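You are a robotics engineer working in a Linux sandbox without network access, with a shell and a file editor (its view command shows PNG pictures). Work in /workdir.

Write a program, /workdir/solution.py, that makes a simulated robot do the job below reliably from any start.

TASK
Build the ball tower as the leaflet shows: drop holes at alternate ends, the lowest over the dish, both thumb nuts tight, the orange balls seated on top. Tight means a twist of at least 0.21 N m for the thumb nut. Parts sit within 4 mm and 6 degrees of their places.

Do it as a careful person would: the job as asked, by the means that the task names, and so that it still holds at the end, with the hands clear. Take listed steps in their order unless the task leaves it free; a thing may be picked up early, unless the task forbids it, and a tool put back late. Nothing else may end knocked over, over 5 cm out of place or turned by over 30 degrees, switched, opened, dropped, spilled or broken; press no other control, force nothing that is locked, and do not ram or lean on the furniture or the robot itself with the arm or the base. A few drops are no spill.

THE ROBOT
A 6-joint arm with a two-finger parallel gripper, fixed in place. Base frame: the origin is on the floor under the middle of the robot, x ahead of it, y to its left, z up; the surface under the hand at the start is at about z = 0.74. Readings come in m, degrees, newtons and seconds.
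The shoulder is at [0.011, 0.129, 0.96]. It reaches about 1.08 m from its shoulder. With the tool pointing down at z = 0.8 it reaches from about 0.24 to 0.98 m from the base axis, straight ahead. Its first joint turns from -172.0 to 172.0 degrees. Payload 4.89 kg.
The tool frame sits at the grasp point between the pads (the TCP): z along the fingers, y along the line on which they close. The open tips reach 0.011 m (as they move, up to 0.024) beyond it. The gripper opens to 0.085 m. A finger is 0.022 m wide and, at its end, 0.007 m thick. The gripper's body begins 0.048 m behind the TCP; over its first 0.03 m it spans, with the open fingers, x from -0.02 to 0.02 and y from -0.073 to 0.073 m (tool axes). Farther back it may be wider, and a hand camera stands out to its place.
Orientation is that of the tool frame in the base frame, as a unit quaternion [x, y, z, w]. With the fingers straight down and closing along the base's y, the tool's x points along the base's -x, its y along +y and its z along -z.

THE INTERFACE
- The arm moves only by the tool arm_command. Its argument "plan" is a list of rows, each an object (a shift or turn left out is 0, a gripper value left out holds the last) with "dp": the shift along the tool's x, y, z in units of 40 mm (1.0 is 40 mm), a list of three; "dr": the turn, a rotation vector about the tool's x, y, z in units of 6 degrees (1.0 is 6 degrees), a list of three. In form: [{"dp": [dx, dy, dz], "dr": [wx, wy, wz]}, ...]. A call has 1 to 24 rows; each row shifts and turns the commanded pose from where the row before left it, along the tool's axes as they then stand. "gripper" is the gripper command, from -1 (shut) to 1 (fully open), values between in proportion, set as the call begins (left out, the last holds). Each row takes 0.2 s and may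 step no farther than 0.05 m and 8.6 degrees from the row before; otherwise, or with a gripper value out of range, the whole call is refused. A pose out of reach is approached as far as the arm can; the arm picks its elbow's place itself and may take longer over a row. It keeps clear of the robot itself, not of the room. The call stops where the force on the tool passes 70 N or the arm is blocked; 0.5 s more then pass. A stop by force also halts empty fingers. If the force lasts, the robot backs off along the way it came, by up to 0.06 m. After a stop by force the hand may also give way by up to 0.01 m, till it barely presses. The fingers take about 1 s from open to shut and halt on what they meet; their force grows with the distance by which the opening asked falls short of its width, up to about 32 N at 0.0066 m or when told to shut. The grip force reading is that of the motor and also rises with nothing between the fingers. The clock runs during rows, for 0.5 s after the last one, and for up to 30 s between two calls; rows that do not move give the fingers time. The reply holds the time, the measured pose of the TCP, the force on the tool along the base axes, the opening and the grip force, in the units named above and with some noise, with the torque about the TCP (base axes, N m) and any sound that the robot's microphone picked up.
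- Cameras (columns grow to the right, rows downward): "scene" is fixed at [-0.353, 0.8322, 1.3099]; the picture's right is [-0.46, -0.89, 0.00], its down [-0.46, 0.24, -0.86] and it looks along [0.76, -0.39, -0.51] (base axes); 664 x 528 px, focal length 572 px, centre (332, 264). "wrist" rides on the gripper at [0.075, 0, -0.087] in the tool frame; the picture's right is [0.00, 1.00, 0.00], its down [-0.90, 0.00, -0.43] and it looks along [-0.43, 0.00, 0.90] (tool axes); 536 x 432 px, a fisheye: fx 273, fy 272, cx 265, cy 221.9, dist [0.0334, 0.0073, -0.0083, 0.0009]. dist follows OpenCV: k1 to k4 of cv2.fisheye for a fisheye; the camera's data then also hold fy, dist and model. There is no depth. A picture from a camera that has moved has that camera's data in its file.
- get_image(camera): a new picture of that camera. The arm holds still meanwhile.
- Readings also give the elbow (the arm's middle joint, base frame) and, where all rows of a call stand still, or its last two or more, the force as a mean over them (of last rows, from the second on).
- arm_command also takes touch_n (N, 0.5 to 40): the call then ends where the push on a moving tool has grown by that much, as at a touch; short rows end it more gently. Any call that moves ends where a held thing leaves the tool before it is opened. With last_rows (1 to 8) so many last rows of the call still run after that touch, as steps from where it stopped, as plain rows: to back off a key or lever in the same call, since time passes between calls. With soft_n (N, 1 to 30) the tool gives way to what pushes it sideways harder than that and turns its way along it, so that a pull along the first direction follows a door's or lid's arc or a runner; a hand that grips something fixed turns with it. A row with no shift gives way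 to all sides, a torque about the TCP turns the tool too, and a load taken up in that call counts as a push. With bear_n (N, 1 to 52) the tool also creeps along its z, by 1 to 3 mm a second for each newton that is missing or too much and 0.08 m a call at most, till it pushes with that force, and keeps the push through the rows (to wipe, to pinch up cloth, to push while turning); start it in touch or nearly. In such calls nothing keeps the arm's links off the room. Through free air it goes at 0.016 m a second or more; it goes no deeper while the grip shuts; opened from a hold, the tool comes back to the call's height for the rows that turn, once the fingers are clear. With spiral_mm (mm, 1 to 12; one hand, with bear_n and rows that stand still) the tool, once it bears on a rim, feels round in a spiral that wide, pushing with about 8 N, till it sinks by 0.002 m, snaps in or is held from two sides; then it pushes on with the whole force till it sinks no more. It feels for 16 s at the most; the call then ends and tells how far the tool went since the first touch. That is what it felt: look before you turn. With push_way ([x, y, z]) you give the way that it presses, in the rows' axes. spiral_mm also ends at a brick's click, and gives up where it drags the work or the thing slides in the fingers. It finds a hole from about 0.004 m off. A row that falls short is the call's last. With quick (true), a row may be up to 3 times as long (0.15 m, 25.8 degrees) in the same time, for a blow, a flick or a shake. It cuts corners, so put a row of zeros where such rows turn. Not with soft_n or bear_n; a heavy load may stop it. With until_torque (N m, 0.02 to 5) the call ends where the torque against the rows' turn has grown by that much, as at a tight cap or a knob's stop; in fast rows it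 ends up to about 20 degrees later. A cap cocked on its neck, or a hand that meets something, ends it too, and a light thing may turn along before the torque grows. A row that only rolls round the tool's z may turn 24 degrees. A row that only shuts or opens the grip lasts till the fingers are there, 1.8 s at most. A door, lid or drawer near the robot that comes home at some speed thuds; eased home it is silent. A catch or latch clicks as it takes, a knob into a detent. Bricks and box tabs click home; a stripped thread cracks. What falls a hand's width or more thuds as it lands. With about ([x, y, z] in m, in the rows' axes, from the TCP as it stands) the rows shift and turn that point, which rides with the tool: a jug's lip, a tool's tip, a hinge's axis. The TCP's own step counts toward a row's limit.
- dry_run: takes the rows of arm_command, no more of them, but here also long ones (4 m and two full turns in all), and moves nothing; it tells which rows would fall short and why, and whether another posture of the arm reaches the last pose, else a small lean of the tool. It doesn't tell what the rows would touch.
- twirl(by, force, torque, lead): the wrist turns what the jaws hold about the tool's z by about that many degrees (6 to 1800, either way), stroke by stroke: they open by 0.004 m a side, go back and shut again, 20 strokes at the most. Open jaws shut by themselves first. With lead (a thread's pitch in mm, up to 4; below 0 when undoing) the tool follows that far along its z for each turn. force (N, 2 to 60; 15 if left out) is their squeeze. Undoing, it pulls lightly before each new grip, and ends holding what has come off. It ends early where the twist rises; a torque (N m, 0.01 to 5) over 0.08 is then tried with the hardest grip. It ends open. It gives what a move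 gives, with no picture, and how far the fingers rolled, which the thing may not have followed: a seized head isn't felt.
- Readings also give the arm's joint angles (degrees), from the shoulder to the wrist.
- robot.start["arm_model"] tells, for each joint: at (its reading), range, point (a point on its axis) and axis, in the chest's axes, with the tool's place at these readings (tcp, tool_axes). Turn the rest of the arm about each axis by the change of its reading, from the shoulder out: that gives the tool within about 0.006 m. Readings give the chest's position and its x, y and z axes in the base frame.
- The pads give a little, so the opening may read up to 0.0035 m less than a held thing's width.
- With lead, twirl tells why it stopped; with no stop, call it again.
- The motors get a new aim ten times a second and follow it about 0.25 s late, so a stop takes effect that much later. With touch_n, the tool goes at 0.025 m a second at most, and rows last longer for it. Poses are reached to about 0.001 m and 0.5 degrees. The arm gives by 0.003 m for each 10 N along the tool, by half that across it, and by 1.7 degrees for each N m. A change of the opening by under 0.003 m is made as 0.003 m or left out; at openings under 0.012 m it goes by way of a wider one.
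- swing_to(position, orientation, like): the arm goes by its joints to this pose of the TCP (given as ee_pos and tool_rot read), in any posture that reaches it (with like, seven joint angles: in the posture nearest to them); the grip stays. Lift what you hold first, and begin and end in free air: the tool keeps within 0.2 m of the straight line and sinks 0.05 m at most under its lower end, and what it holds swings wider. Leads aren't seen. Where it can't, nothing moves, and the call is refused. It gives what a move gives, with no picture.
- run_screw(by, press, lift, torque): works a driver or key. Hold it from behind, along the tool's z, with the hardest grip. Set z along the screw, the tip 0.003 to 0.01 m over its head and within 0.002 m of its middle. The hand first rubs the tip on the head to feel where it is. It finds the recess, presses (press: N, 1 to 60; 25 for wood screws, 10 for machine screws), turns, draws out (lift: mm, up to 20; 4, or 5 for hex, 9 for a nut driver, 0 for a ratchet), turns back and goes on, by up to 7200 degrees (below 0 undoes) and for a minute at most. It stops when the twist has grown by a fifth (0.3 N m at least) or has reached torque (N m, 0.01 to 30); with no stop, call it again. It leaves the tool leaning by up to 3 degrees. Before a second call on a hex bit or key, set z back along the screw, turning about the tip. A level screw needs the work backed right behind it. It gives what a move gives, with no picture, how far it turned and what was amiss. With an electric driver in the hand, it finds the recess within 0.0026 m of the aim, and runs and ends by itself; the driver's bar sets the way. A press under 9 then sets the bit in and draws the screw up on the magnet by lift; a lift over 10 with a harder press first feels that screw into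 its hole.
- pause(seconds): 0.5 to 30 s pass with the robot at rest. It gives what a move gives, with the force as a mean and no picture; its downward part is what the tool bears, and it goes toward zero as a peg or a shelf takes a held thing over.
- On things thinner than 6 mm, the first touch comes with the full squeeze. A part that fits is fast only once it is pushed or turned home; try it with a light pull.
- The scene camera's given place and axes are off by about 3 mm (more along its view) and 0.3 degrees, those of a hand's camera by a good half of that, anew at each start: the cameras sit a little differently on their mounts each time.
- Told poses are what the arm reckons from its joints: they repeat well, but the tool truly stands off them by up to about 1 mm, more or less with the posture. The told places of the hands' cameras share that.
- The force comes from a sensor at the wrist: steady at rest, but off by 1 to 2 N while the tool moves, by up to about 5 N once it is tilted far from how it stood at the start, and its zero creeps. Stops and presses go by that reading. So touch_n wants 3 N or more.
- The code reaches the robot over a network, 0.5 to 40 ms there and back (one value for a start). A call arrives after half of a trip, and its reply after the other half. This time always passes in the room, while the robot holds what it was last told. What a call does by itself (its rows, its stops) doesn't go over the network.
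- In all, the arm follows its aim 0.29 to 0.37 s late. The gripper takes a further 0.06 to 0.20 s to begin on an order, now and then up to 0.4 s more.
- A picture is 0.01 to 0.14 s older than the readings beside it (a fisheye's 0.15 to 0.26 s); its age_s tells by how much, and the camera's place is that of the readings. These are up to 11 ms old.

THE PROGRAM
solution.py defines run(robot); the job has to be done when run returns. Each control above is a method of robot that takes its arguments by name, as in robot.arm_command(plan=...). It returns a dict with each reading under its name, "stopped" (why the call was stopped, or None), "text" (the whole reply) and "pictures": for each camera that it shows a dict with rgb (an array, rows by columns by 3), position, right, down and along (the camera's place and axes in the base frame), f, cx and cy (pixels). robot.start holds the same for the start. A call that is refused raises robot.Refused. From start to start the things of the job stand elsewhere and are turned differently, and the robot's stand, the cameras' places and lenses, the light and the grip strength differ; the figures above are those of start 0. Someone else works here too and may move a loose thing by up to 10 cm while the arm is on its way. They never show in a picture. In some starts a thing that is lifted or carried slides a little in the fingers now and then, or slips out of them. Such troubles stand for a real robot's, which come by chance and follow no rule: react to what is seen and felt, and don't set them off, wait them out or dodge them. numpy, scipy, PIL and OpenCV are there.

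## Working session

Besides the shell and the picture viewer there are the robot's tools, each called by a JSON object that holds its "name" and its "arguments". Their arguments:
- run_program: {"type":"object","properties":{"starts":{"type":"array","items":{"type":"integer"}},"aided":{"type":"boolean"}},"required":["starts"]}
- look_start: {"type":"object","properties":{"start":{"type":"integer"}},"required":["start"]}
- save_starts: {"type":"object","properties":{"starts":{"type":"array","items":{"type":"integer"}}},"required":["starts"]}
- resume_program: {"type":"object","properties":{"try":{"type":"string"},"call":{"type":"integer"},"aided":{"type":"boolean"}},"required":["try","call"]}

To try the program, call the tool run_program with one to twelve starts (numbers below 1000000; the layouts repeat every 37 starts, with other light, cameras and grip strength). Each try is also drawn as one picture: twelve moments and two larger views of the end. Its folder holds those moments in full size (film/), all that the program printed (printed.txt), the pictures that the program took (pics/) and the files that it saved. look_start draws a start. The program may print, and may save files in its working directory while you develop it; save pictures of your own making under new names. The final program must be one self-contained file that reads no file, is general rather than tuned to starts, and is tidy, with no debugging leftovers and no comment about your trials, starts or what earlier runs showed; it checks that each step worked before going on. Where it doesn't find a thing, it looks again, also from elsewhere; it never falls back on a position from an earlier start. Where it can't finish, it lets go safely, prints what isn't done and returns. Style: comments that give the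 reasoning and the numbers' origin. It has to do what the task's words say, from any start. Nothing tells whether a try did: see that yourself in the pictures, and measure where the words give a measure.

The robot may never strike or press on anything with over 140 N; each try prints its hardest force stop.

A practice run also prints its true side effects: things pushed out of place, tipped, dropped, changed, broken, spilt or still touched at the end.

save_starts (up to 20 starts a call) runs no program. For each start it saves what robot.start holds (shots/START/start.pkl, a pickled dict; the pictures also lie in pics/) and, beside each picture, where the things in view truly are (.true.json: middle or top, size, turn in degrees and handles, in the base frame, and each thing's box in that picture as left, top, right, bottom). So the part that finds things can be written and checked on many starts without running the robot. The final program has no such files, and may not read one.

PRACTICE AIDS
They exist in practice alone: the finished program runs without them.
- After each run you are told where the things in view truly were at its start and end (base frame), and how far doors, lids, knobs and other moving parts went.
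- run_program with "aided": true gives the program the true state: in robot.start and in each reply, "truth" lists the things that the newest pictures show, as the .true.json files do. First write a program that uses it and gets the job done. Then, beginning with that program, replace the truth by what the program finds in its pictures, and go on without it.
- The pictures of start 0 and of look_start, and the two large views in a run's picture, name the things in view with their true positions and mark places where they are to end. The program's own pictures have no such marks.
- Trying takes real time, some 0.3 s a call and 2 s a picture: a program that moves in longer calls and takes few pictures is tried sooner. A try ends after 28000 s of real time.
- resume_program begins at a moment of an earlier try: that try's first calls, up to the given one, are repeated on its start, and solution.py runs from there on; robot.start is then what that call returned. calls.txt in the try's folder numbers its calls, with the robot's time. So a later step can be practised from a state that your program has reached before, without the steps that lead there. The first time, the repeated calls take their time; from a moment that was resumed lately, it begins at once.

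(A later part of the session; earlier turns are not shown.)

```bash
cd /workdir && wc -l src/*.py t/*.py && cat build.sh && cat src/a_head.py src/b_arm.py
```

```text
   81 src/a_head.py
  246 src/b_arm.py
  398 src/c_vision.py
  214 src/d_find.py
  150 src/e_bench.py
  167 src/f_work.py
  131 src/g_build.py
   26 t/dev.py
   24 t/e1.py
   41 t/e2.py
    9 t/e3.py
   19 t/e4.py
    8 t/e5.py
   14 t/e6.py
   20 t/exp.py
   37 t/survey.py
   10 t/survey2.py
 1595 total
#!/bin/bash
# usage: build.sh tail.py  -> solution.py = src/*.py + tail
cd /workdir; cat src/[a-y]_*.py > bt.py; cat bt.py "$@" > solution.py; python3 -m py_compile solution.py
"""Builds the ball tower of the leaflet with one arm and its wrist camera."""
import copy
import itertools

import cv2
import numpy as np
from scipy import ndimage
from scipy.optimize import least_squares
from scipy.spatial.transform import Rotation

# Lengths are in metres and angles in degrees, in the robot's base frame.
# The kit's sizes were measured in rectified close-ups from the wrist camera.
TABLE = 0.74
# Flat-sided things: length, width and height. The leaflet's are those of its sloping face.
BOXES = {"base": (0.249, 0.079, 0.022), "ramp": (0.240, 0.034, 0.015), "bar": (0.240, 0.036, 0.028),
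         "board": (0.190, 0.134, 0.008), "leaflet": (0.420, 0.300, 0.006)}
# Round things: radius and height.
ROUND = {"spacer": (0.009, 0.024), "nut": (0.014, 0.014), "dish": (0.024, 0.016),
         "funnel": (0.0265, 0.025), "ball": (0.0095, 0.019)}
ROD_X, ROD_RADIUS, ROD_TOP = 0.108, 0.004, TABLE + 0.223
DROP_X = 0.068                      # of the ring on the base, and of a ramp's drop hole
FUNNEL_X, SEATS_X = 0.050, (-0.022, -0.062)
BAR_PLATE, LEAFLET_SLOPE = 0.008, 60.0
# The ramps from the bottom up, as in the leaflet, with their hues.
RAMPS = {"red": 2, "yellow": 46, "green": 130, "blue": 218}

KIT = {"base": 1, "ramp": 4, "bar": 1, "spacer": 8, "nut": 2, "dish": 1, "funnel": 1, "ball": 2}
TRAVEL = 1.06                       # TCP height at which a held part clears rods and leaflet
HOVER = 0.06                        # height from which the hand looks at a part before it takes it
# Arcs to take pictures from (radius, azimuths); the second set is for another look.
SWEEPS = [[(0.55, range(-48, 43, 18)), (0.8, range(39, -40, -13))],
          [(0.4, range(-60, 61, 20)), (0.64, range(54, -55, -12)), (0.82, range(-45, 46, 10))]]
# Where else to feel for a rod; its chamfer takes up about 1.3 mm.
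SEARCH = np.array([(0, 0), (0, 0), (1, 0), (0, 0), (-1, 0), (0, 1), (0, -1), (1, 1), (-1, -1), (1, -1), (-1, 1)]) @ np.eye(2, 3) * 0.0014

UP = np.array([0.0, 0.0, 1.0])


class Failed(Exception):
    """The job cannot go on; the text says why."""


class Mishap(Failed):
    """Something went wrong that a fresh look and another go may mend."""


def turn(vector):
    """Rotation matrix of a rotation vector in degrees."""
    return Rotation.from_rotvec(vector, degrees=True).as_matrix()


def turn_between(a, b):
    """Rotation vector, in degrees and in a's axes, that takes frame a to frame b."""
    return Rotation.from_matrix(a.T @ b).as_rotvec(degrees=True)


def heading(angle):
    a = np.radians(angle)
    return np.stack([np.cos(a), np.sin(a), 0 * a], -1)


def bearing(vector):
    return np.degrees(np.arctan2(vector[1], vector[0]))


def wrap(angle):
    return (angle + 180) % 360 - 180


def unit(vector):
    return vector / np.maximum(np.linalg.norm(vector, axis=-1, keepdims=True), 1e-12)


def hand_frame(azimuth, lean=0.0, side=0.0):
    """Tool axes with the fingers down and the camera's side toward azimuth.

    A positive lean tips the hand's body toward the camera's side, about the closing
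    line; side tips it about the line across the pads.
    """
    x = heading(azimuth)
    return np.column_stack([x, np.cross(-UP, x), -UP]) @ turn([0, -lean, 0]) @ turn([side, 0, 0])


# --------------------------------------------------------------------------------------
# The arm: kinematics, its bulk, and ways through free air
# --------------------------------------------------------------------------------------

class Kinematics:
    """Closed-form model of the six joints, in the posture that the arm starts in."""

    def __init__(self, start):
        model = start["arm_model"]
        points = np.array(model["point"]) + start["chest position"]
        tcp = np.array(model["tcp"]) + start["chest position"]
        across = np.array(model["axis"][1])
        tool_z = np.array(model["tool_axes"][2])
        self.origin = points[0]
        # Shoulder, elbow and wrist lie in parallel planes, each offset along "across".
        self.offsets = (points[[1, 3, 5]] - self.origin) @ across
        flat = points - np.outer((points - self.origin) @ across, across)
        self.upper = np.linalg.norm(flat[3] - flat[1])
        self.fore = np.linalg.norm(flat[4] - flat[3])
        self.hand = (tcp - points[5]) @ tool_z
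        self.link = np.linalg.norm(tcp - self.hand * tool_z - points[5])
        self.limits = np.array(model["range"])[[0, 1, 3, 4, 5, 6]]
        # Keep off the joints' stops, and off the stretched elbow where the arm tracks badly.
        self.limits += [3, -3]
        self.limits[2, 0] = 8

    def polar(self, point):
        """Distance and bearing of a point from the first joint's axis."""
        offset = np.asarray(point)[:2] - self.origin[:2]
        return np.hypot(*offset), bearing(offset)

    def at(self, radius, azimuth, height):
        return np.append(self.origin[:2], height) + radius * heading(azimuth)

    def joints(self, points, frames):
        """Joint angles for tool poses (n x 3, n x 3 x 3); rows of NaN where out of reach."""
        points, frames = np.reshape(points, (-1, 3)), np.reshape(frames, (-1, 3, 3))
        x, z = frames[:, :, 0], frames[:, :, 2]
        wrist = points - self.hand * z - self.origin
        with np.errstate(invalid="ignore"):
            yaw = np.arctan2(wrist[:, 1], wrist[:, 0]) - np.arcsin(self.offsets[2] / np.hypot(*wrist.T[:2]))
            radial, across = heading(np.degrees(yaw)), heading(np.degrees(yaw) + 90)
            link = unit(np.cross(z, across))
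            end = wrist - self.link * link
            out, up = np.sum(end * radial, 1), end[:, 2]
            elbow = np.arccos((out ** 2 + up ** 2 - self.upper ** 2 - self.fore ** 2) / (2 * self.upper * self.fore))
            shoulder = np.arctan2(out, up) - np.arctan2(self.fore * np.sin(elbow), self.upper + self.fore * np.cos(elbow))
            pitch = shoulder + elbow + np.arctan2(link[:, 2], np.sum(link * radial, 1))
            roll = np.arctan2(np.sum(np.cross(-link, x) * z, 1), -np.sum(link * x, 1))
            q = np.degrees(np.column_stack([yaw, shoulder, elbow, pitch, np.arccos(np.sum(z * across, 1)), roll]))
            q[~np.all((q >= self.limits[:, 0]) & (q <= self.limits[:, 1]), 1)] = np.nan
        return q

    def chain(self, q):
        """Shoulder, elbow and forearm's end (in the first joint's plane), across, link, TCP, frame."""
        q = np.reshape(q, (-1, 6))
        radial, across = heading(q[:, 0]), heading(q[:, 0] + 90)
        a = np.radians(q)[:, :, None]

        def along(angle):
            return np.sin(angle) * radial + np.cos(angle) * UP

        elbow = self.origin + self.upper * along(a[:, 1])
        end = elbow + self.fore * along(a[:, 1] + a[:, 2])
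        link = along(a[:, 1] + a[:, 2] - a[:, 3] + np.pi / 2)
        z = np.cos(a[:, 4]) * across + np.sin(a[:, 4]) * np.cross(across, link)
        x = -np.cos(a[:, 5]) * link - np.sin(a[:, 5]) * np.cross(z, link)
        tcp = end + self.offsets[2] * across + self.link * link + self.hand * z
        return elbow, end, across, link, tcp, np.stack([x, np.cross(z, x), z], -1)

    def pose(self, q):
        return self.chain(q)[-2:]

    def links(self, q):
        """Centres (n x m x 3) and radii of balls that cover the arm down to the flange."""
        elbow, end, across, link, _, _ = self.chain(q)
        shoulder_off, elbow_off, wrist_off = self.offsets
        balls = [(self.origin + t * (elbow - self.origin) + shoulder_off * across, 0.062) for t in np.linspace(0.5, 1, 6)]
        balls += [(elbow + off * across, 0.066) for off in np.linspace(elbow_off, shoulder_off + 0.03, 4)]
        balls += [(elbow + t * (end - elbow) + elbow_off * across, 0.062) for t in np.linspace(0.1, 1, 10)]
        balls += [(end + off * across, 0.06) for off in (-0.03, 0.04)]
        balls += [(end + off * across, 0.05) for off in (0.085, wrist_off)]
        balls += [(end + wrist_off * across + t * link, 0.05) for t in (-0.025, 0.05, 0.1, 0.12)]
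        return np.stack([centre for centre, _ in balls], 1), np.array([radius for _, radius in balls])


def tip_reach(gap):
    """How far the finger tips stand beyond the TCP: they swing on links 57 mm long."""
    return 0.024 - 0.057 + np.sqrt(0.057 ** 2 - (gap / 2 - 0.005) ** 2)


def hand_balls(gap):
    """Balls (x, y, z, radius in the tool frame) that cover the hand at this opening."""
    tip, half = tip_reach(gap), gap / 2
    finger = [(x, half + 0.0035, tip - 0.004, 0.004) for x in (-0.008, -0.003, 0.003, 0.008)]
    finger += [(x, half + 0.0055, tip - 0.013, 0.006) for x in (-0.006, 0.006)]
    finger += [(x, half + 0.008, tip - 0.025, 0.008) for x in (-0.005, 0.005)]
    finger += [(x, half + 0.014, tip - 0.043, 0.014) for x in (-0.005, 0.005)]
    finger += [(0, half / 2 + 0.035, -0.045, 0.019), (0, 0.052, -0.072, 0.022), (0, 0.02, -0.07, 0.023)]
    body = [(0, 0, z, 0.042) for z in (-0.11, -0.135, -0.16, -0.185, -0.215)] + [(0, 0, -0.242, 0.05)]
    camera = [(0.082, 0, -0.1, 0.028), (0.052, 0, -0.115, 0.018)]
    # Opposite the camera, a box stands out from the body.
    box = [(-0.044, y, z, 0.016) for y in (-0.009, 0.009) for z in (-0.091, -0.105, -0.119)] + [(-0.036, 0, -0.178, 0.011)]
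    return np.array(finger + [(x, -y, z, r) for x, y, z, r in finger] + body + camera + box)


class Solid:
    """An obstacle: a box whose outline in its own x-y plane is widened by a radius."""

    def __init__(self, centre, frame, half, radius=0.0):
        self.centre, self.frame = np.asarray(centre, float), frame
        self.half, self.radius = np.asarray(half, float), radius
        self.top = self.centre[2] + np.abs(frame[2]) @ self.half

    def distance(self, points):
        d = np.abs((points - self.centre) @ self.frame) - self.half
        plan = np.linalg.norm(np.maximum(d[..., :2], 0), axis=-1) + np.minimum(d[..., :2].max(-1), 0) - self.radius
        return np.hypot(np.maximum(plan, 0), np.maximum(d[..., 2], 0)) + np.minimum(np.maximum(plan, d[..., 2]), 0)


def clearance(kin, q, balls, solids):
    """Least distance to the solids, for each row of q, of the hand's balls and of the arm's links."""
    tcp, frames = kin.pose(q)
    hand = tcp[:, None] + np.einsum("nij,mj->nmi", frames, balls[:, :3])
    arm, radii = kin.links(q)
    # Finger tips work right down at the table, so only the bigger balls keep their distance from it.
    hand_gap = np.min(hand[..., 2] - balls[:, 3] - TABLE + 0.05 * (balls[:, 3] < 0.015), 1)
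    arm_gap = (arm[..., 2] - radii - TABLE).min(1)
    for solid in solids:
        near = solid.distance(tcp) < (0.16 if solid.top < TABLE + 0.04 else 0.4)
        hand_gap[near] = np.minimum(hand_gap[near], (solid.distance(hand[near]) - balls[:, 3]).min(1))
        if solid.top > TABLE + 0.04:
            arm_gap = np.minimum(arm_gap, (solid.distance(arm) - radii).min(1))
    return hand_gap, arm_gap


def joint_line(a, b, step=1.0):
    """Joint angles evenly from a to b; the wrist joints sweep less room per degree."""
    count = int(np.max(np.abs(b - a) * [1, 1, 1, 0.5, 0.5, 0.25]) / step) + 2
    return a + np.linspace(0, 1, count)[:, None] * (b - a)


def straight_line(p0, frame0, p1, frame1, step=0.008, turn_step=3.0):
    """Tool poses evenly along a straight line, both ends included."""
    spin = turn_between(frame0, frame1)
    count = int(max(np.linalg.norm(p1 - p0) / step, np.linalg.norm(spin) / turn_step)) + 2
    t = np.linspace(0, 1, count)[:, None]
    return p0 + t * (p1 - p0), frame0 @ turn(t * spin)


def route(kin, start, goal, balls, solids):
    """Joint angles to pass through from start to goal, or None. Long ways go over the top of things."""
    ends, frames = kin.pose([start, goal])
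    end_gaps = np.minimum(*clearance(kin, np.array([start, goal]), balls, solids))

    def is_clear(a, b):
        path = joint_line(a, b)
        away = np.linalg.norm(kin.pose(path)[0][:, None] - ends, axis=2)
        # Moving, the arm lags and strays; near the two ends it is slow and may be as close as there.
        wanted = np.minimum(0.02, np.min(np.minimum(end_gaps, 0.012) - 0.004 + 0.08 * away, 1))
        return np.all(np.minimum(*clearance(kin, path, balls, solids)) > wanted)

    if (np.hypot(*(ends[0] - ends[1])[:2]) < 0.05 or ends[:, 2].min() > TRAVEL - 0.06) and is_clear(start, goal):
        return [goal]

    def ways_up(q, point, frame):
        radius, azimuth = kin.polar(point)
        upright = hand_frame(bearing(np.cross(frame[:, 1], -UP)))
        for back, rise, aside in itertools.product((0, 0.05, 0.1, 0.18, 0.3), (0, 0.06), (0, 8, -8, 16, -16)):
            for axes in (frame, upright):
                above = kin.joints(kin.at(radius - back, azimuth + aside, TRAVEL + rise), turn([0, 0, aside]) @ axes)[0]
                if not np.isnan(above[0]) and is_clear(q, above):
                    yield above

    for count in (1, 12):
        firsts, lasts = (list(itertools.islice(ways_up(*end), count)) for end in zip((start, goal), ends, frames))
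        for first, last in itertools.product(firsts, lasts):
            if is_clear(first, last):
                return [first] * int(ends[0, 2] < TRAVEL - 0.06 or not is_clear(start, last)) + [last, goal]
            points, axes = kin.pose((first + last) / 2)
            middle = kin.joints(kin.at(0.55, kin.polar(points[0])[1], TRAVEL + 0.08), axes)[0]
            if not np.isnan(middle[0]) and is_clear(first, middle) and is_clear(middle, last):
                return [first, middle, last, goal]
    return None


class Arm:
    """Moves the tool and keeps the latest readings."""

    def __init__(self, robot):
        self.robot, self.kin = robot, Kinematics(robot.start)
        self.gap_asked = 0.085
        self.note(robot.start)

    def note(self, reply):
        self.reply = reply
        self.p = np.array(reply["ee_pos"])
        self.frame = Rotation.from_quat(reply["tool_rot"]).as_matrix()
        self.q = np.array(reply["joint angles"])[[0, 1, 3, 4, 5, 6]]
        self.gap, self.stopped = reply["finger_gap"], reply["stopped"]
        self.force = np.array(reply.get("mean force", reply["contact_force"]))
        self.torque = np.array(reply["torque"])
        return reply

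    def follow(self, points, frames, still=0, gap=None, **options):
        """One row to each pose in turn, then rows that stand still. False if a call was stopped."""
        rows, p, frame = [], self.p, self.frame
        for point, goal in zip(points, frames):
            rows.append({"dp": list(frame.T @ (point - p) / 0.04), "dr": list(turn_between(frame, goal) / 6)})
            p, frame = point, goal
        rows += [{"dp": [0, 0, 0]}] * still
        if gap is not None:
            self.gap_asked = gap
            options["gripper"] = float(np.clip(2 * gap / 0.085 - 1, -1, 1))
        for chunk in np.array_split(np.arange(len(rows)), (len(rows) + 23) // 24):
            self.note(self.robot.arm_command(plan=[rows[i] for i in chunk], **options))
            if self.stopped:
                return False
        return True

    def line(self, point, frame=None, step=0.03, **options):
        frame = self.frame if frame is None else frame
        points, frames = straight_line(self.p, self.frame, np.asarray(point, float), frame, step, 6.0)
        return self.follow(points[1:], frames[1:], **options)

    def through(self, path, step=0.042, **options):
        """Along a path of joint angles, easing in and out."""
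        points, frames = self.kin.pose(path)
        # The model and the arm's own reckoning differ a little; fade that out along the way.
        points += np.linspace(1, 0, len(path))[:, None] * (self.p - points[0])
        turns = Rotation.from_matrix(frames[:-1].transpose(0, 2, 1) @ frames[1:]).magnitude()
        # Sinking at 0.055 m a second, a hand that met a rod's top would stay under 140 N.
        sinking = -np.diff(points[:, 2]) * (points[1:, 2] < TRAVEL - 0.02)
        cost = np.maximum.reduce([np.linalg.norm(np.diff(points, axis=0), axis=1) / step, np.degrees(turns) / 7.2,
                                  np.abs(np.diff(path, axis=0)).max(1) / 9.0, sinking / 0.011])
        done = np.concatenate([[0], np.cumsum(cost + 1e-9)])
        speeds = np.ones(int(done[-1]) + 2)
        speeds[[0, -1]] = 0.5
        marks = np.cumsum(speeds) / speeds.sum() * done[-1]
        at = [np.column_stack([np.interp(marks, done, column) for column in table.T]) for table in (points, path)]
        return self.follow(at[0], self.kin.pose(at[1])[1], **options)

    def wait(self, rows=3, **options):
        return self.follow([], [], still=rows, **options)
```

```bash
cd /workdir && cat src/c_vision.py
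```

```text
# --------------------------------------------------------------------------------------
# Pictures, outlines of the parts, and fitting the one to the other
# --------------------------------------------------------------------------------------

def camera_axes(picture):
    return np.column_stack([picture["right"], picture["down"], picture["along"]])


class Mount:
    """How the wrist camera sits in the tool's frame: as told, and how far that is off."""

    def __init__(self, picture, tcp, frame):
        self.told_place, self.told_axes = (picture["position"] - tcp) @ frame, frame.T @ camera_axes(picture)
        self.set(np.zeros(6))

    def set(self, error):
        self.error = error
        self.place, self.axes = self.told_place + self.told_axes @ error[:3], self.told_axes @ turn(error[3:])


class View:
    """A wrist picture. The camera is placed by the TCP's reading, so that what it sees and where
    the hand goes share the same errors; only its axes are told more finely than the tool's."""

    def __init__(self, picture, tcp, gap, mount):
        self.data, self.mount = picture, mount
        self.tcp, self.frame = tcp, camera_axes(picture) @ mount.told_axes.T
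        self.image = cv2.GaussianBlur(picture["rgb"].astype(np.float32), (0, 0), 0.6)
        self.free = self.unhidden(gap)
        # The share of each pixel's surroundings that is burnt out to white.
        self.glare = cv2.blur(np.float32(self.image.min(2) > 244), (25, 25))

    @property
    def eye(self):
        return self.tcp + self.frame @ self.mount.place

    @property
    def axes(self):
        return self.frame @ self.mount.axes

    def project(self, points):
        """Pixels of points, by OpenCV's fisheye model."""
        d = self.data
        local = (points - self.eye) @ self.axes
        radius = np.hypot(local[..., 0], local[..., 1])
        angle = np.minimum(np.arctan2(radius, local[..., 2]), 1.4)
        scale = angle * np.polyval([*d["dist"][::-1], 1], angle ** 2) / np.maximum(radius, 1e-9)
        return local[..., :2] * scale[..., None] * [d["f"], d["fy"]] + [d["cx"], d["cy"]]

    def unhidden(self, gap):
        """Mask of the pixels that show the room, not the hand or the lens's dark corners."""
        mask = np.zeros(self.image.shape[:2], np.uint8)
        cv2.circle(mask, (int(self.data["cx"]), int(self.data["cy"])), int(1.08 * self.data["f"]), 1, -1)
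        mask[:3], mask[-3:], mask[:, :3], mask[:, -3:] = 0, 0, 0, 0
        tip, half = tip_reach(gap), gap / 2
        # Boxes round a finger, the links behind it, and the palm: x reach, y from and to, z from and to.
        boxes = [(0.0115, half, half + 0.009, tip - 0.04, tip), (0.009, half, half + 0.017, tip - 0.04, tip - 0.012),
                 (0.02, half - 0.002, half + 0.046, tip - 0.06, tip - 0.038),
                 (0.02, half / 2 - 0.004, 0.073, -0.07, tip - 0.056), (0.021, 0, 0.04, -0.07, -0.05)]
        for (x, y0, y1, z0, z1), sign in itertools.product(boxes, (1, -1)):
            corners = np.array(list(itertools.product((-x, x), (sign * y0, sign * y1), (z0, z1))))
            pixels = self.project(self.tcp + corners @ self.frame.T)
            cv2.fillConvexPoly(mask, cv2.convexHull(np.int32(pixels + 0.5)), 0)
        return cv2.erode(mask, np.ones((3, 3), np.uint8))

    def without(self, part):
        """This view with a part in the foreground masked out."""
        solid, twin = part.solid(), copy.copy(self)
        half = solid.half + [solid.radius + 0.001, solid.radius + 0.001, 0.001]
        if solid.radius:
            rim = np.vstack([arc(z * UP, half[0], 16)[:, :3] for z in (-half[2], half[2])])
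        else:
            rim = np.array(list(itertools.product(np.linspace(-1, 1, 9), (-1, 1), (-1, 1)))) * half
        twin.free = self.free.copy()
        cv2.fillConvexPoly(twin.free, cv2.convexHull(np.int32(self.project(solid.centre + rim @ solid.frame.T) + 0.5)), 0)
        return twin

    def index(self, pixels):
        pixels = np.clip(pixels + 0.5, 0, np.array(self.free.shape[::-1]) - 1).astype(int)
        return pixels[..., 1], pixels[..., 0]

    def shows(self, pixels):
        return self.free[self.index(pixels)] > 0

    def colours(self, pixels):
        flat = np.float32(pixels).reshape(-1, pixels.shape[-2], 2)
        return cv2.remap(self.image, flat, None, cv2.INTER_LINEAR).reshape(*pixels.shape[:-1], 3)


# An outline is a table with a row for each sample: the point, the direction along the
# edge, and its style: any edge, one that is darker on its left, a dark line or a bright line.
EDGE, HOLE, PRINT, RIM = range(4)


def segment(a, b, count, style=EDGE):
    a, b = np.array(a, float), np.array(b, float)
    points = a + ((np.arange(count) + 0.5) / count)[:, None] * (b - a)
    return np.column_stack([points, np.tile(unit(b - a), (count, 1)), np.full(count, style)])


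def arc(centre, radius, count, style=EDGE, middle=0.0, span=360.0):
    angles = middle + span * ((np.arange(count) + 0.5) / count - 0.5)
    return np.column_stack([centre + radius * heading(angles), heading(angles + 90), np.full(count, style)])


def slab_outline(eye, size, thickness):
    """Top edges of a slab, and the bottom edges of those sides that the eye sees."""
    corners = np.array([(1, -1, 0), (1, 1, 0), (-1, 1, 0), (-1, -1, 0)]) / 2 * size + size[2] * UP
    rows = []
    for a, b in zip(corners, np.roll(corners, -1, 0)):
        top = segment(a, b, int(np.linalg.norm(b - a) / 0.007) + 3)
        sight = eye - top[:, :3]
        # The angle that the side fills. Under 0.009 (2.5 px) its two edges blur into one.
        width = thickness * (sight @ np.cross(top[0, 3:6], UP)) / np.sum(sight ** 2, 1)
        bottom = top[width > 0.009]
        bottom[:, 2] -= thickness
        rows += [top[(width < 0.001) | (width > 0.009)], bottom]
    return np.vstack(rows)


def tube_outline(eye, radius, height, bore, count=24, style=HOLE):
    """A tube that stands on the origin: its two sides, its rims, and the bore's mouth."""
    toward, off = bearing(eye), np.hypot(*eye[:2])
    near = np.degrees(np.arccos(min(1, radius / max(off, 1e-6))))
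    rows = []
    for z, facing in ((height, eye[2] - height), (0, -eye[2])):
        rise = facing / np.linalg.norm(eye - z * UP)
        if rise > 0.2:
            mouth = arc(z * UP, bore, count * 2 // 3, style)
            mouth[:, 3:6] *= 1 if z else -1
            rows += [arc(z * UP, radius, count), mouth]
        elif near > 30:
            rows.append(arc(z * UP, radius, count // 3, EDGE, toward, 1.5 * near))
    sides = int(height * off / np.linalg.norm(eye) / 0.003)
    if near > 30 and sides:
        rows += [segment(foot, foot + height * UP, sides) for foot in radius * heading(toward + np.array([near, -near]))]
    return np.vstack(rows)


def ball_outline(eye, radius=0.0095):
    sight = eye - radius * UP
    axis = unit(sight)
    side = unit(np.cross(axis, [0.3, 1, 0]))
    frame = np.column_stack([side, np.cross(axis, side), axis])
    sine = radius / np.linalg.norm(sight)
    rows = arc(radius * sine * UP, radius * np.sqrt(1 - sine ** 2), 24)
    return np.column_stack([rows[:, :3] @ frame.T + radius * UP, rows[:, 3:6] @ frame.T, rows[:, 6]])


def ramp_outline(eye):
    top = BOXES["ramp"][2]
    rows = [slab_outline(eye, BOXES["ramp"], top)]
    rows += [arc([x, 0, top], 0.0044, 12, HOLE) for x in (-ROD_X, ROD_X)]
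    # The channel: square at its shallow end, round about the drop hole.
    rows += [segment([-0.0845, 0.0105, top], [-0.0845, -0.0105, top], 6), arc([DROP_X, 0, top], 0.0105, 12, HOLE, 0, 170)]
    rows += [segment([-0.06, y, top], [DROP_X, y, top], 14) for y in (-0.0105, 0.0105)]
    return np.vstack(rows)


def bar_outline(eye):
    top = BOXES["bar"][2]
    holes = [(-ROD_X, 0.0043), (ROD_X, 0.0043), (FUNNEL_X, 0.014), (SEATS_X[0], 0.006), (SEATS_X[1], 0.006)]
    return np.vstack([slab_outline(eye, BOXES["bar"], BAR_PLATE)]
                     + [arc([x, 0, top], radius, int(8 + 1200 * radius), HOLE) for x, radius in holes])


def base_outline(eye):
    top = BOXES["base"][2]
    return np.vstack([slab_outline(eye, BOXES["base"], top), arc([DROP_X, 0, top], 0.0264, 40, PRINT)])


def leaflet_outline(eye):
    """The leaflet's edges; its foot lies along x and it leans back toward y."""
    width, length, foot = BOXES["leaflet"]
    right, up = np.array([width / 2, 0, 0]), length * turn([LEAFLET_SLOPE, 0, 0])[:, 1]
    corners = np.array([-right, right, right + up, -right + up]) + foot * UP
    return np.vstack([segment(a, b, 25) for a, b in zip(corners, np.roll(corners, -1, 0))])


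def nut_outline(eye):
    """Only the upper face: the lower edge is rounded and stands on a collar."""
    top = ROUND["nut"][1] * UP
    return np.vstack([arc(top, 0.0136, 32), arc(top, 0.0044, 20, HOLE)])


def rim_outline(eye, kind):
    """The white rim, 2.4 mm thick, of dish or funnel. From afar it is one line."""
    radius, height = ROUND[kind]
    if np.linalg.norm(eye) > 0.2:
        return arc(height * UP, radius - 0.0012, 40, RIM)
    return np.vstack([arc(height * UP, radius, 32), arc(height * UP, radius - 0.0024, 32)])


OUTLINES = {
    "base": base_outline,
    "ramp": ramp_outline,
    "bar": bar_outline,
    "board": lambda eye: slab_outline(eye, BOXES["board"], BOXES["board"][2]),
    "leaflet": leaflet_outline,
    "spacer": lambda eye: tube_outline(eye, 0.0088, 0.024, 0.0044),
    "nut": nut_outline,
    "dish": lambda eye: rim_outline(eye, "dish"),
    "funnel": lambda eye: np.vstack([rim_outline(eye, "funnel"), arc(0.009 * UP, 0.0105, 16, HOLE)]),
    "ball": ball_outline,
}


class Part:
    """A thing of the kit. Its origin is the middle of its underside; long parts lie along their x."""

    def __init__(self, kind, origin, frame=np.eye(3), name=None):
        self.kind, self.name = kind, name or kind
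        self.origin, self.frame = np.array(origin, float), frame
        self.match = 0.0

    def at(self, *local):
        return self.origin + np.array(local).squeeze() @ self.frame.T

    def moved(self, change, pivot=None):
        """A copy, shifted by change[:3] and turned by change[3:] (base axes) about a point."""
        pivot = self.centre if pivot is None else pivot
        spin = turn(change[3:])
        return self.carried(pivot + change[:3] - spin @ pivot, spin)

    def carried(self, point, frame):
        """Where a part that is given in the tool's frame is, with the tool at this pose."""
        twin = copy.copy(self)
        twin.origin, twin.frame = point + frame @ self.origin, frame @ self.frame
        return twin

    def in_tool(self, point, frame):
        return self.carried(-point @ frame, frame.T)

    @property
    def yaw(self):
        return bearing(self.frame[:, 0])

    @property
    def height(self):
        return (BOXES.get(self.kind) or ROUND[self.kind])[-1]

    @property
    def centre(self):
        return self.at(0, 0, self.height / 2)

    @property
    def lying(self):
        return self.frame[2, 2] < 0.7

    def outline(self, eye):
        return OUTLINES[self.kind](eye)

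    def solid(self):
        if self.kind == "leaflet":
            # The face, and the stand behind it as a thick slab.
            frame, half = self.frame @ turn([LEAFLET_SLOPE, 0, 0]), np.array([*BOXES["leaflet"][:2], 0.15]) / 2
            return Solid(self.at(0, 0, self.height) + frame @ (half * [0, 1, -1]), frame, half)
        if self.kind in ROUND:
            return Solid(self.centre, self.frame, [0, 0, self.height / 2], ROUND[self.kind][0])
        return Solid(self.centre, self.frame, np.array(BOXES[self.kind]) / 2)


class Tower(Part):
    """The base with its two rods, and the height of what is built on it so far."""

    def __init__(self, base):
        super().__init__("base", base.origin, base.frame)
        self.stack, self.rods_only = self.height, False

    def outline(self, eye):
        top = ROD_TOP - TABLE
        rows = [] if self.rods_only else [base_outline(eye)]
        for foot in np.array([[-ROD_X, 0, 0], [ROD_X, 0, 0]]):
            rows.append(arc(foot + top * UP, ROD_RADIUS - 0.001, 16))       # inside the tip's chamfer
            for side in foot + ROD_RADIUS * heading(bearing(eye - foot) + np.array([88, -88])):
                rows.append(segment(side + (top - 0.002) * UP, side + (top - 0.06) * UP, 12))
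        rows = np.vstack(rows)
        # Leave out what the stack hides, with room for a spacer or nut on top of it.
        sights = rows[:, None, :3] + np.linspace(0, 1, 60)[:, None] * (eye - rows[:, None, :3])
        hidden = np.any(np.all(np.abs(sights) < [0.122, 0.019, self.stack], -1), 1)
        return rows[~hidden | (self.stack <= self.height)]

    def solids(self):
        half = (ROD_TOP - TABLE) / 2
        rods = [Solid(self.at(x, 0, half), self.frame, [0, 0, half], ROD_RADIUS) for x in (-ROD_X, ROD_X)]
        return rods + [self.solid(), Solid(self.at(0, 0, self.stack / 2), self.frame, [0.12, 0.018, self.stack / 2])]


def find_edges(part, view, reach):
    """Looks for the part's outline within reach pixels of where it should be.

    Gives, for the samples in view: their places on the part, the edge's normal in the
    picture, the pixel where the edge was found, its distance in pixels, and its clarity (0 to 1).
    """
    rows = part.outline((view.eye - part.origin) @ part.frame)
    pixels = view.project(part.at(rows[:, :3]))
    along = unit(view.project(part.at(rows[:, :3] + 1e-4 * rows[:, 3:6])) - pixels)
    normal = along[:, ::-1] * [-1, 1]
    seen = view.shows(pixels + 2 * normal) & view.shows(pixels - 2 * normal)
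    seen &= np.minimum(*(view.image[view.index(pixels + side * normal)].min(1) for side in (-2, 2))) < 246
    rows, pixels, normal = rows[seen], pixels[seen], normal[seen]
    if not len(rows):
        return np.zeros((0, 3)), normal, pixels, np.zeros(0), np.zeros(0)
    steps = np.arange(-np.ceil(2 * reach) - 5, np.ceil(2 * reach) + 6) / 2
    probes = pixels[:, None] + steps[None, :, None] * normal[:, None]
    profile = view.colours(probes)
    slope = profile[:, 5:-3] - profile[:, 3:-5]
    dip = (profile[:, 8:] + profile[:, :-8]).mean(2) / 2 - profile[:, 4:-4].mean(2)
    strength = np.choose(np.int32(rows[:, 6:]), [np.sqrt(np.mean(slope ** 2, 2)), slope.mean(2), dip, -dip])
    strength = np.maximum(strength, 0) * view.shows(probes[:, 4:-4])
    steps = steps[4:-4]
    peak = (strength[:, 1:-1] >= strength[:, :-2]) & (strength[:, 1:-1] >= strength[:, 2:])
    best = 1 + np.argmax(peak * np.sqrt(strength[:, 1:-1]) * np.exp(-(steps[1:-1] / reach) ** 2), 1)
    index = np.arange(len(rows))
    before, top, after = (strength[index, best + k] for k in (-1, 0, 1))
    offset = steps[best] + np.clip(0.25 * (before - after) / np.minimum(before - 2 * top + after, -1e-6), -0.25, 0.25)
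    # Grain alone gives slopes of about 2 grey levels a pixel, a plain edge 8 and more.
    clarity = np.clip((top - 2) / 6, 0, 1) * peak[index, best - 1]
    return rows[:, :3], normal, pixels + offset[:, None] * normal, offset, clarity


def misses(part, view, edges):
    places, normal, found = edges[:3]
    return np.sum((view.project(part.at(places).reshape(-1, 3)) - found) * normal, 1)


def edge_weights(edges, reach):
    offset, clarity = edges[3:]
    return np.sqrt(clarity / (1 + (offset / (0.35 * reach)) ** 2))


def match(part, views):
    """The share of the outline that has a clear edge within about a pixel."""
    edges = [find_edges(part, view, 1.5) for view in views]
    hits = np.concatenate([e[4] * np.exp(-(e[3] / 0.9) ** 2) for e in edges])
    return hits.sum() / (len(hits) + 4)


# Ways in which a part may differ from a guess: one row for each, scaled by how much is likely.
ON_TABLE = np.diag([0.02, 0.02, 0, 0, 0, 10.0])[[0, 1, 5]]


def fit(part, views, freedom=ON_TABLE, reaches=(6, 4, 2.5, 1.5, 1.5), pivot=None):
    """Moves a copy of the part till its outline lies on the edges in the pictures."""
    amount = np.zeros(len(freedom))
    for reach in reaches:
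        trials = [part.moved((amount + 1e-3 * nudge) @ freedom, pivot) for nudge in np.eye(len(freedom) + 1, len(freedom), -1)]
        rows = []
        for view in views:
            edges = find_edges(trials[0], view, reach)
            rows.append(np.column_stack([misses(trial, view, edges) for trial in trials]) * edge_weights(edges, reach)[:, None])
        rows = np.vstack(rows)
        slopes = (rows[:, 1:] - rows[:, :1]) / 1e-3
        amount -= np.linalg.solve(slopes.T @ slopes + np.eye(len(amount)), slopes.T @ rows[:, 0] + amount)
    result = part.moved(amount @ freedom, pivot)
    result.match = match(result, views)
    return result


def calibrate(sightings, mount):
    """Fits the camera's mount together with the parts; sightings pairs each part with its views.

    The part is first fitted in each view alone, so that the right edges are taken however far
    the views disagree.
    """
    parts, edges = [part for part, _ in sightings], []
    for part, seen_in in sightings:
        alone = [(fit(part, [view]), view) for view in seen_in]
        edges.append([(view, find_edges(own, view, 1.5)) for own, view in alone if own.match > 0.65])
    spread = np.array([0.002] * 3 + [0.2] * 3)  # how far the told mount is said to be off

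    def residuals(i, part):
        return np.concatenate([[]] + [edge_weights(e, 1.5) * misses(part, view, e) for view, e in edges[i]])

    def with_mount(change):
        mount.set(mount.error + change * spread)
        return [residuals(i, part) for i, part in enumerate(parts)]

    for tolerance in (100, 2, 1, 0.7):
        now = with_mount(np.zeros(6))
        nudged = [with_mount(1e-2 * step) for step in np.diff(np.eye(7, 6, -1), axis=0)]
        with_mount(-1e-2 * np.eye(6)[5])
        # Samples along one edge err alike, so they count for less against what was told.
        normal, right = 9 * np.eye(6 + 3 * len(parts)), np.zeros(6 + 3 * len(parts))
        right[:6] = 9 * mount.error / spread
        for i, part in enumerate(parts):
            slopes = np.column_stack([row[i] - now[i] for row in nudged]
                                     + [residuals(i, part.moved(1e-2 * way)) - now[i] for way in ON_TABLE]) / 1e-2
            weighted = slopes.T / (1 + (now[i] / tolerance) ** 2)
            index = np.r_[:6, 6 + 3 * i:9 + 3 * i]
            normal[np.ix_(index, index)] += weighted @ slopes
            right[index] += weighted @ now[i]
        change = -np.linalg.solve(normal, right)
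        parts = [part.moved(change[6 + 3 * i:9 + 3 * i] @ ON_TABLE) for i, part in enumerate(parts)]
        with_mount(change[:6])
    return parts
```

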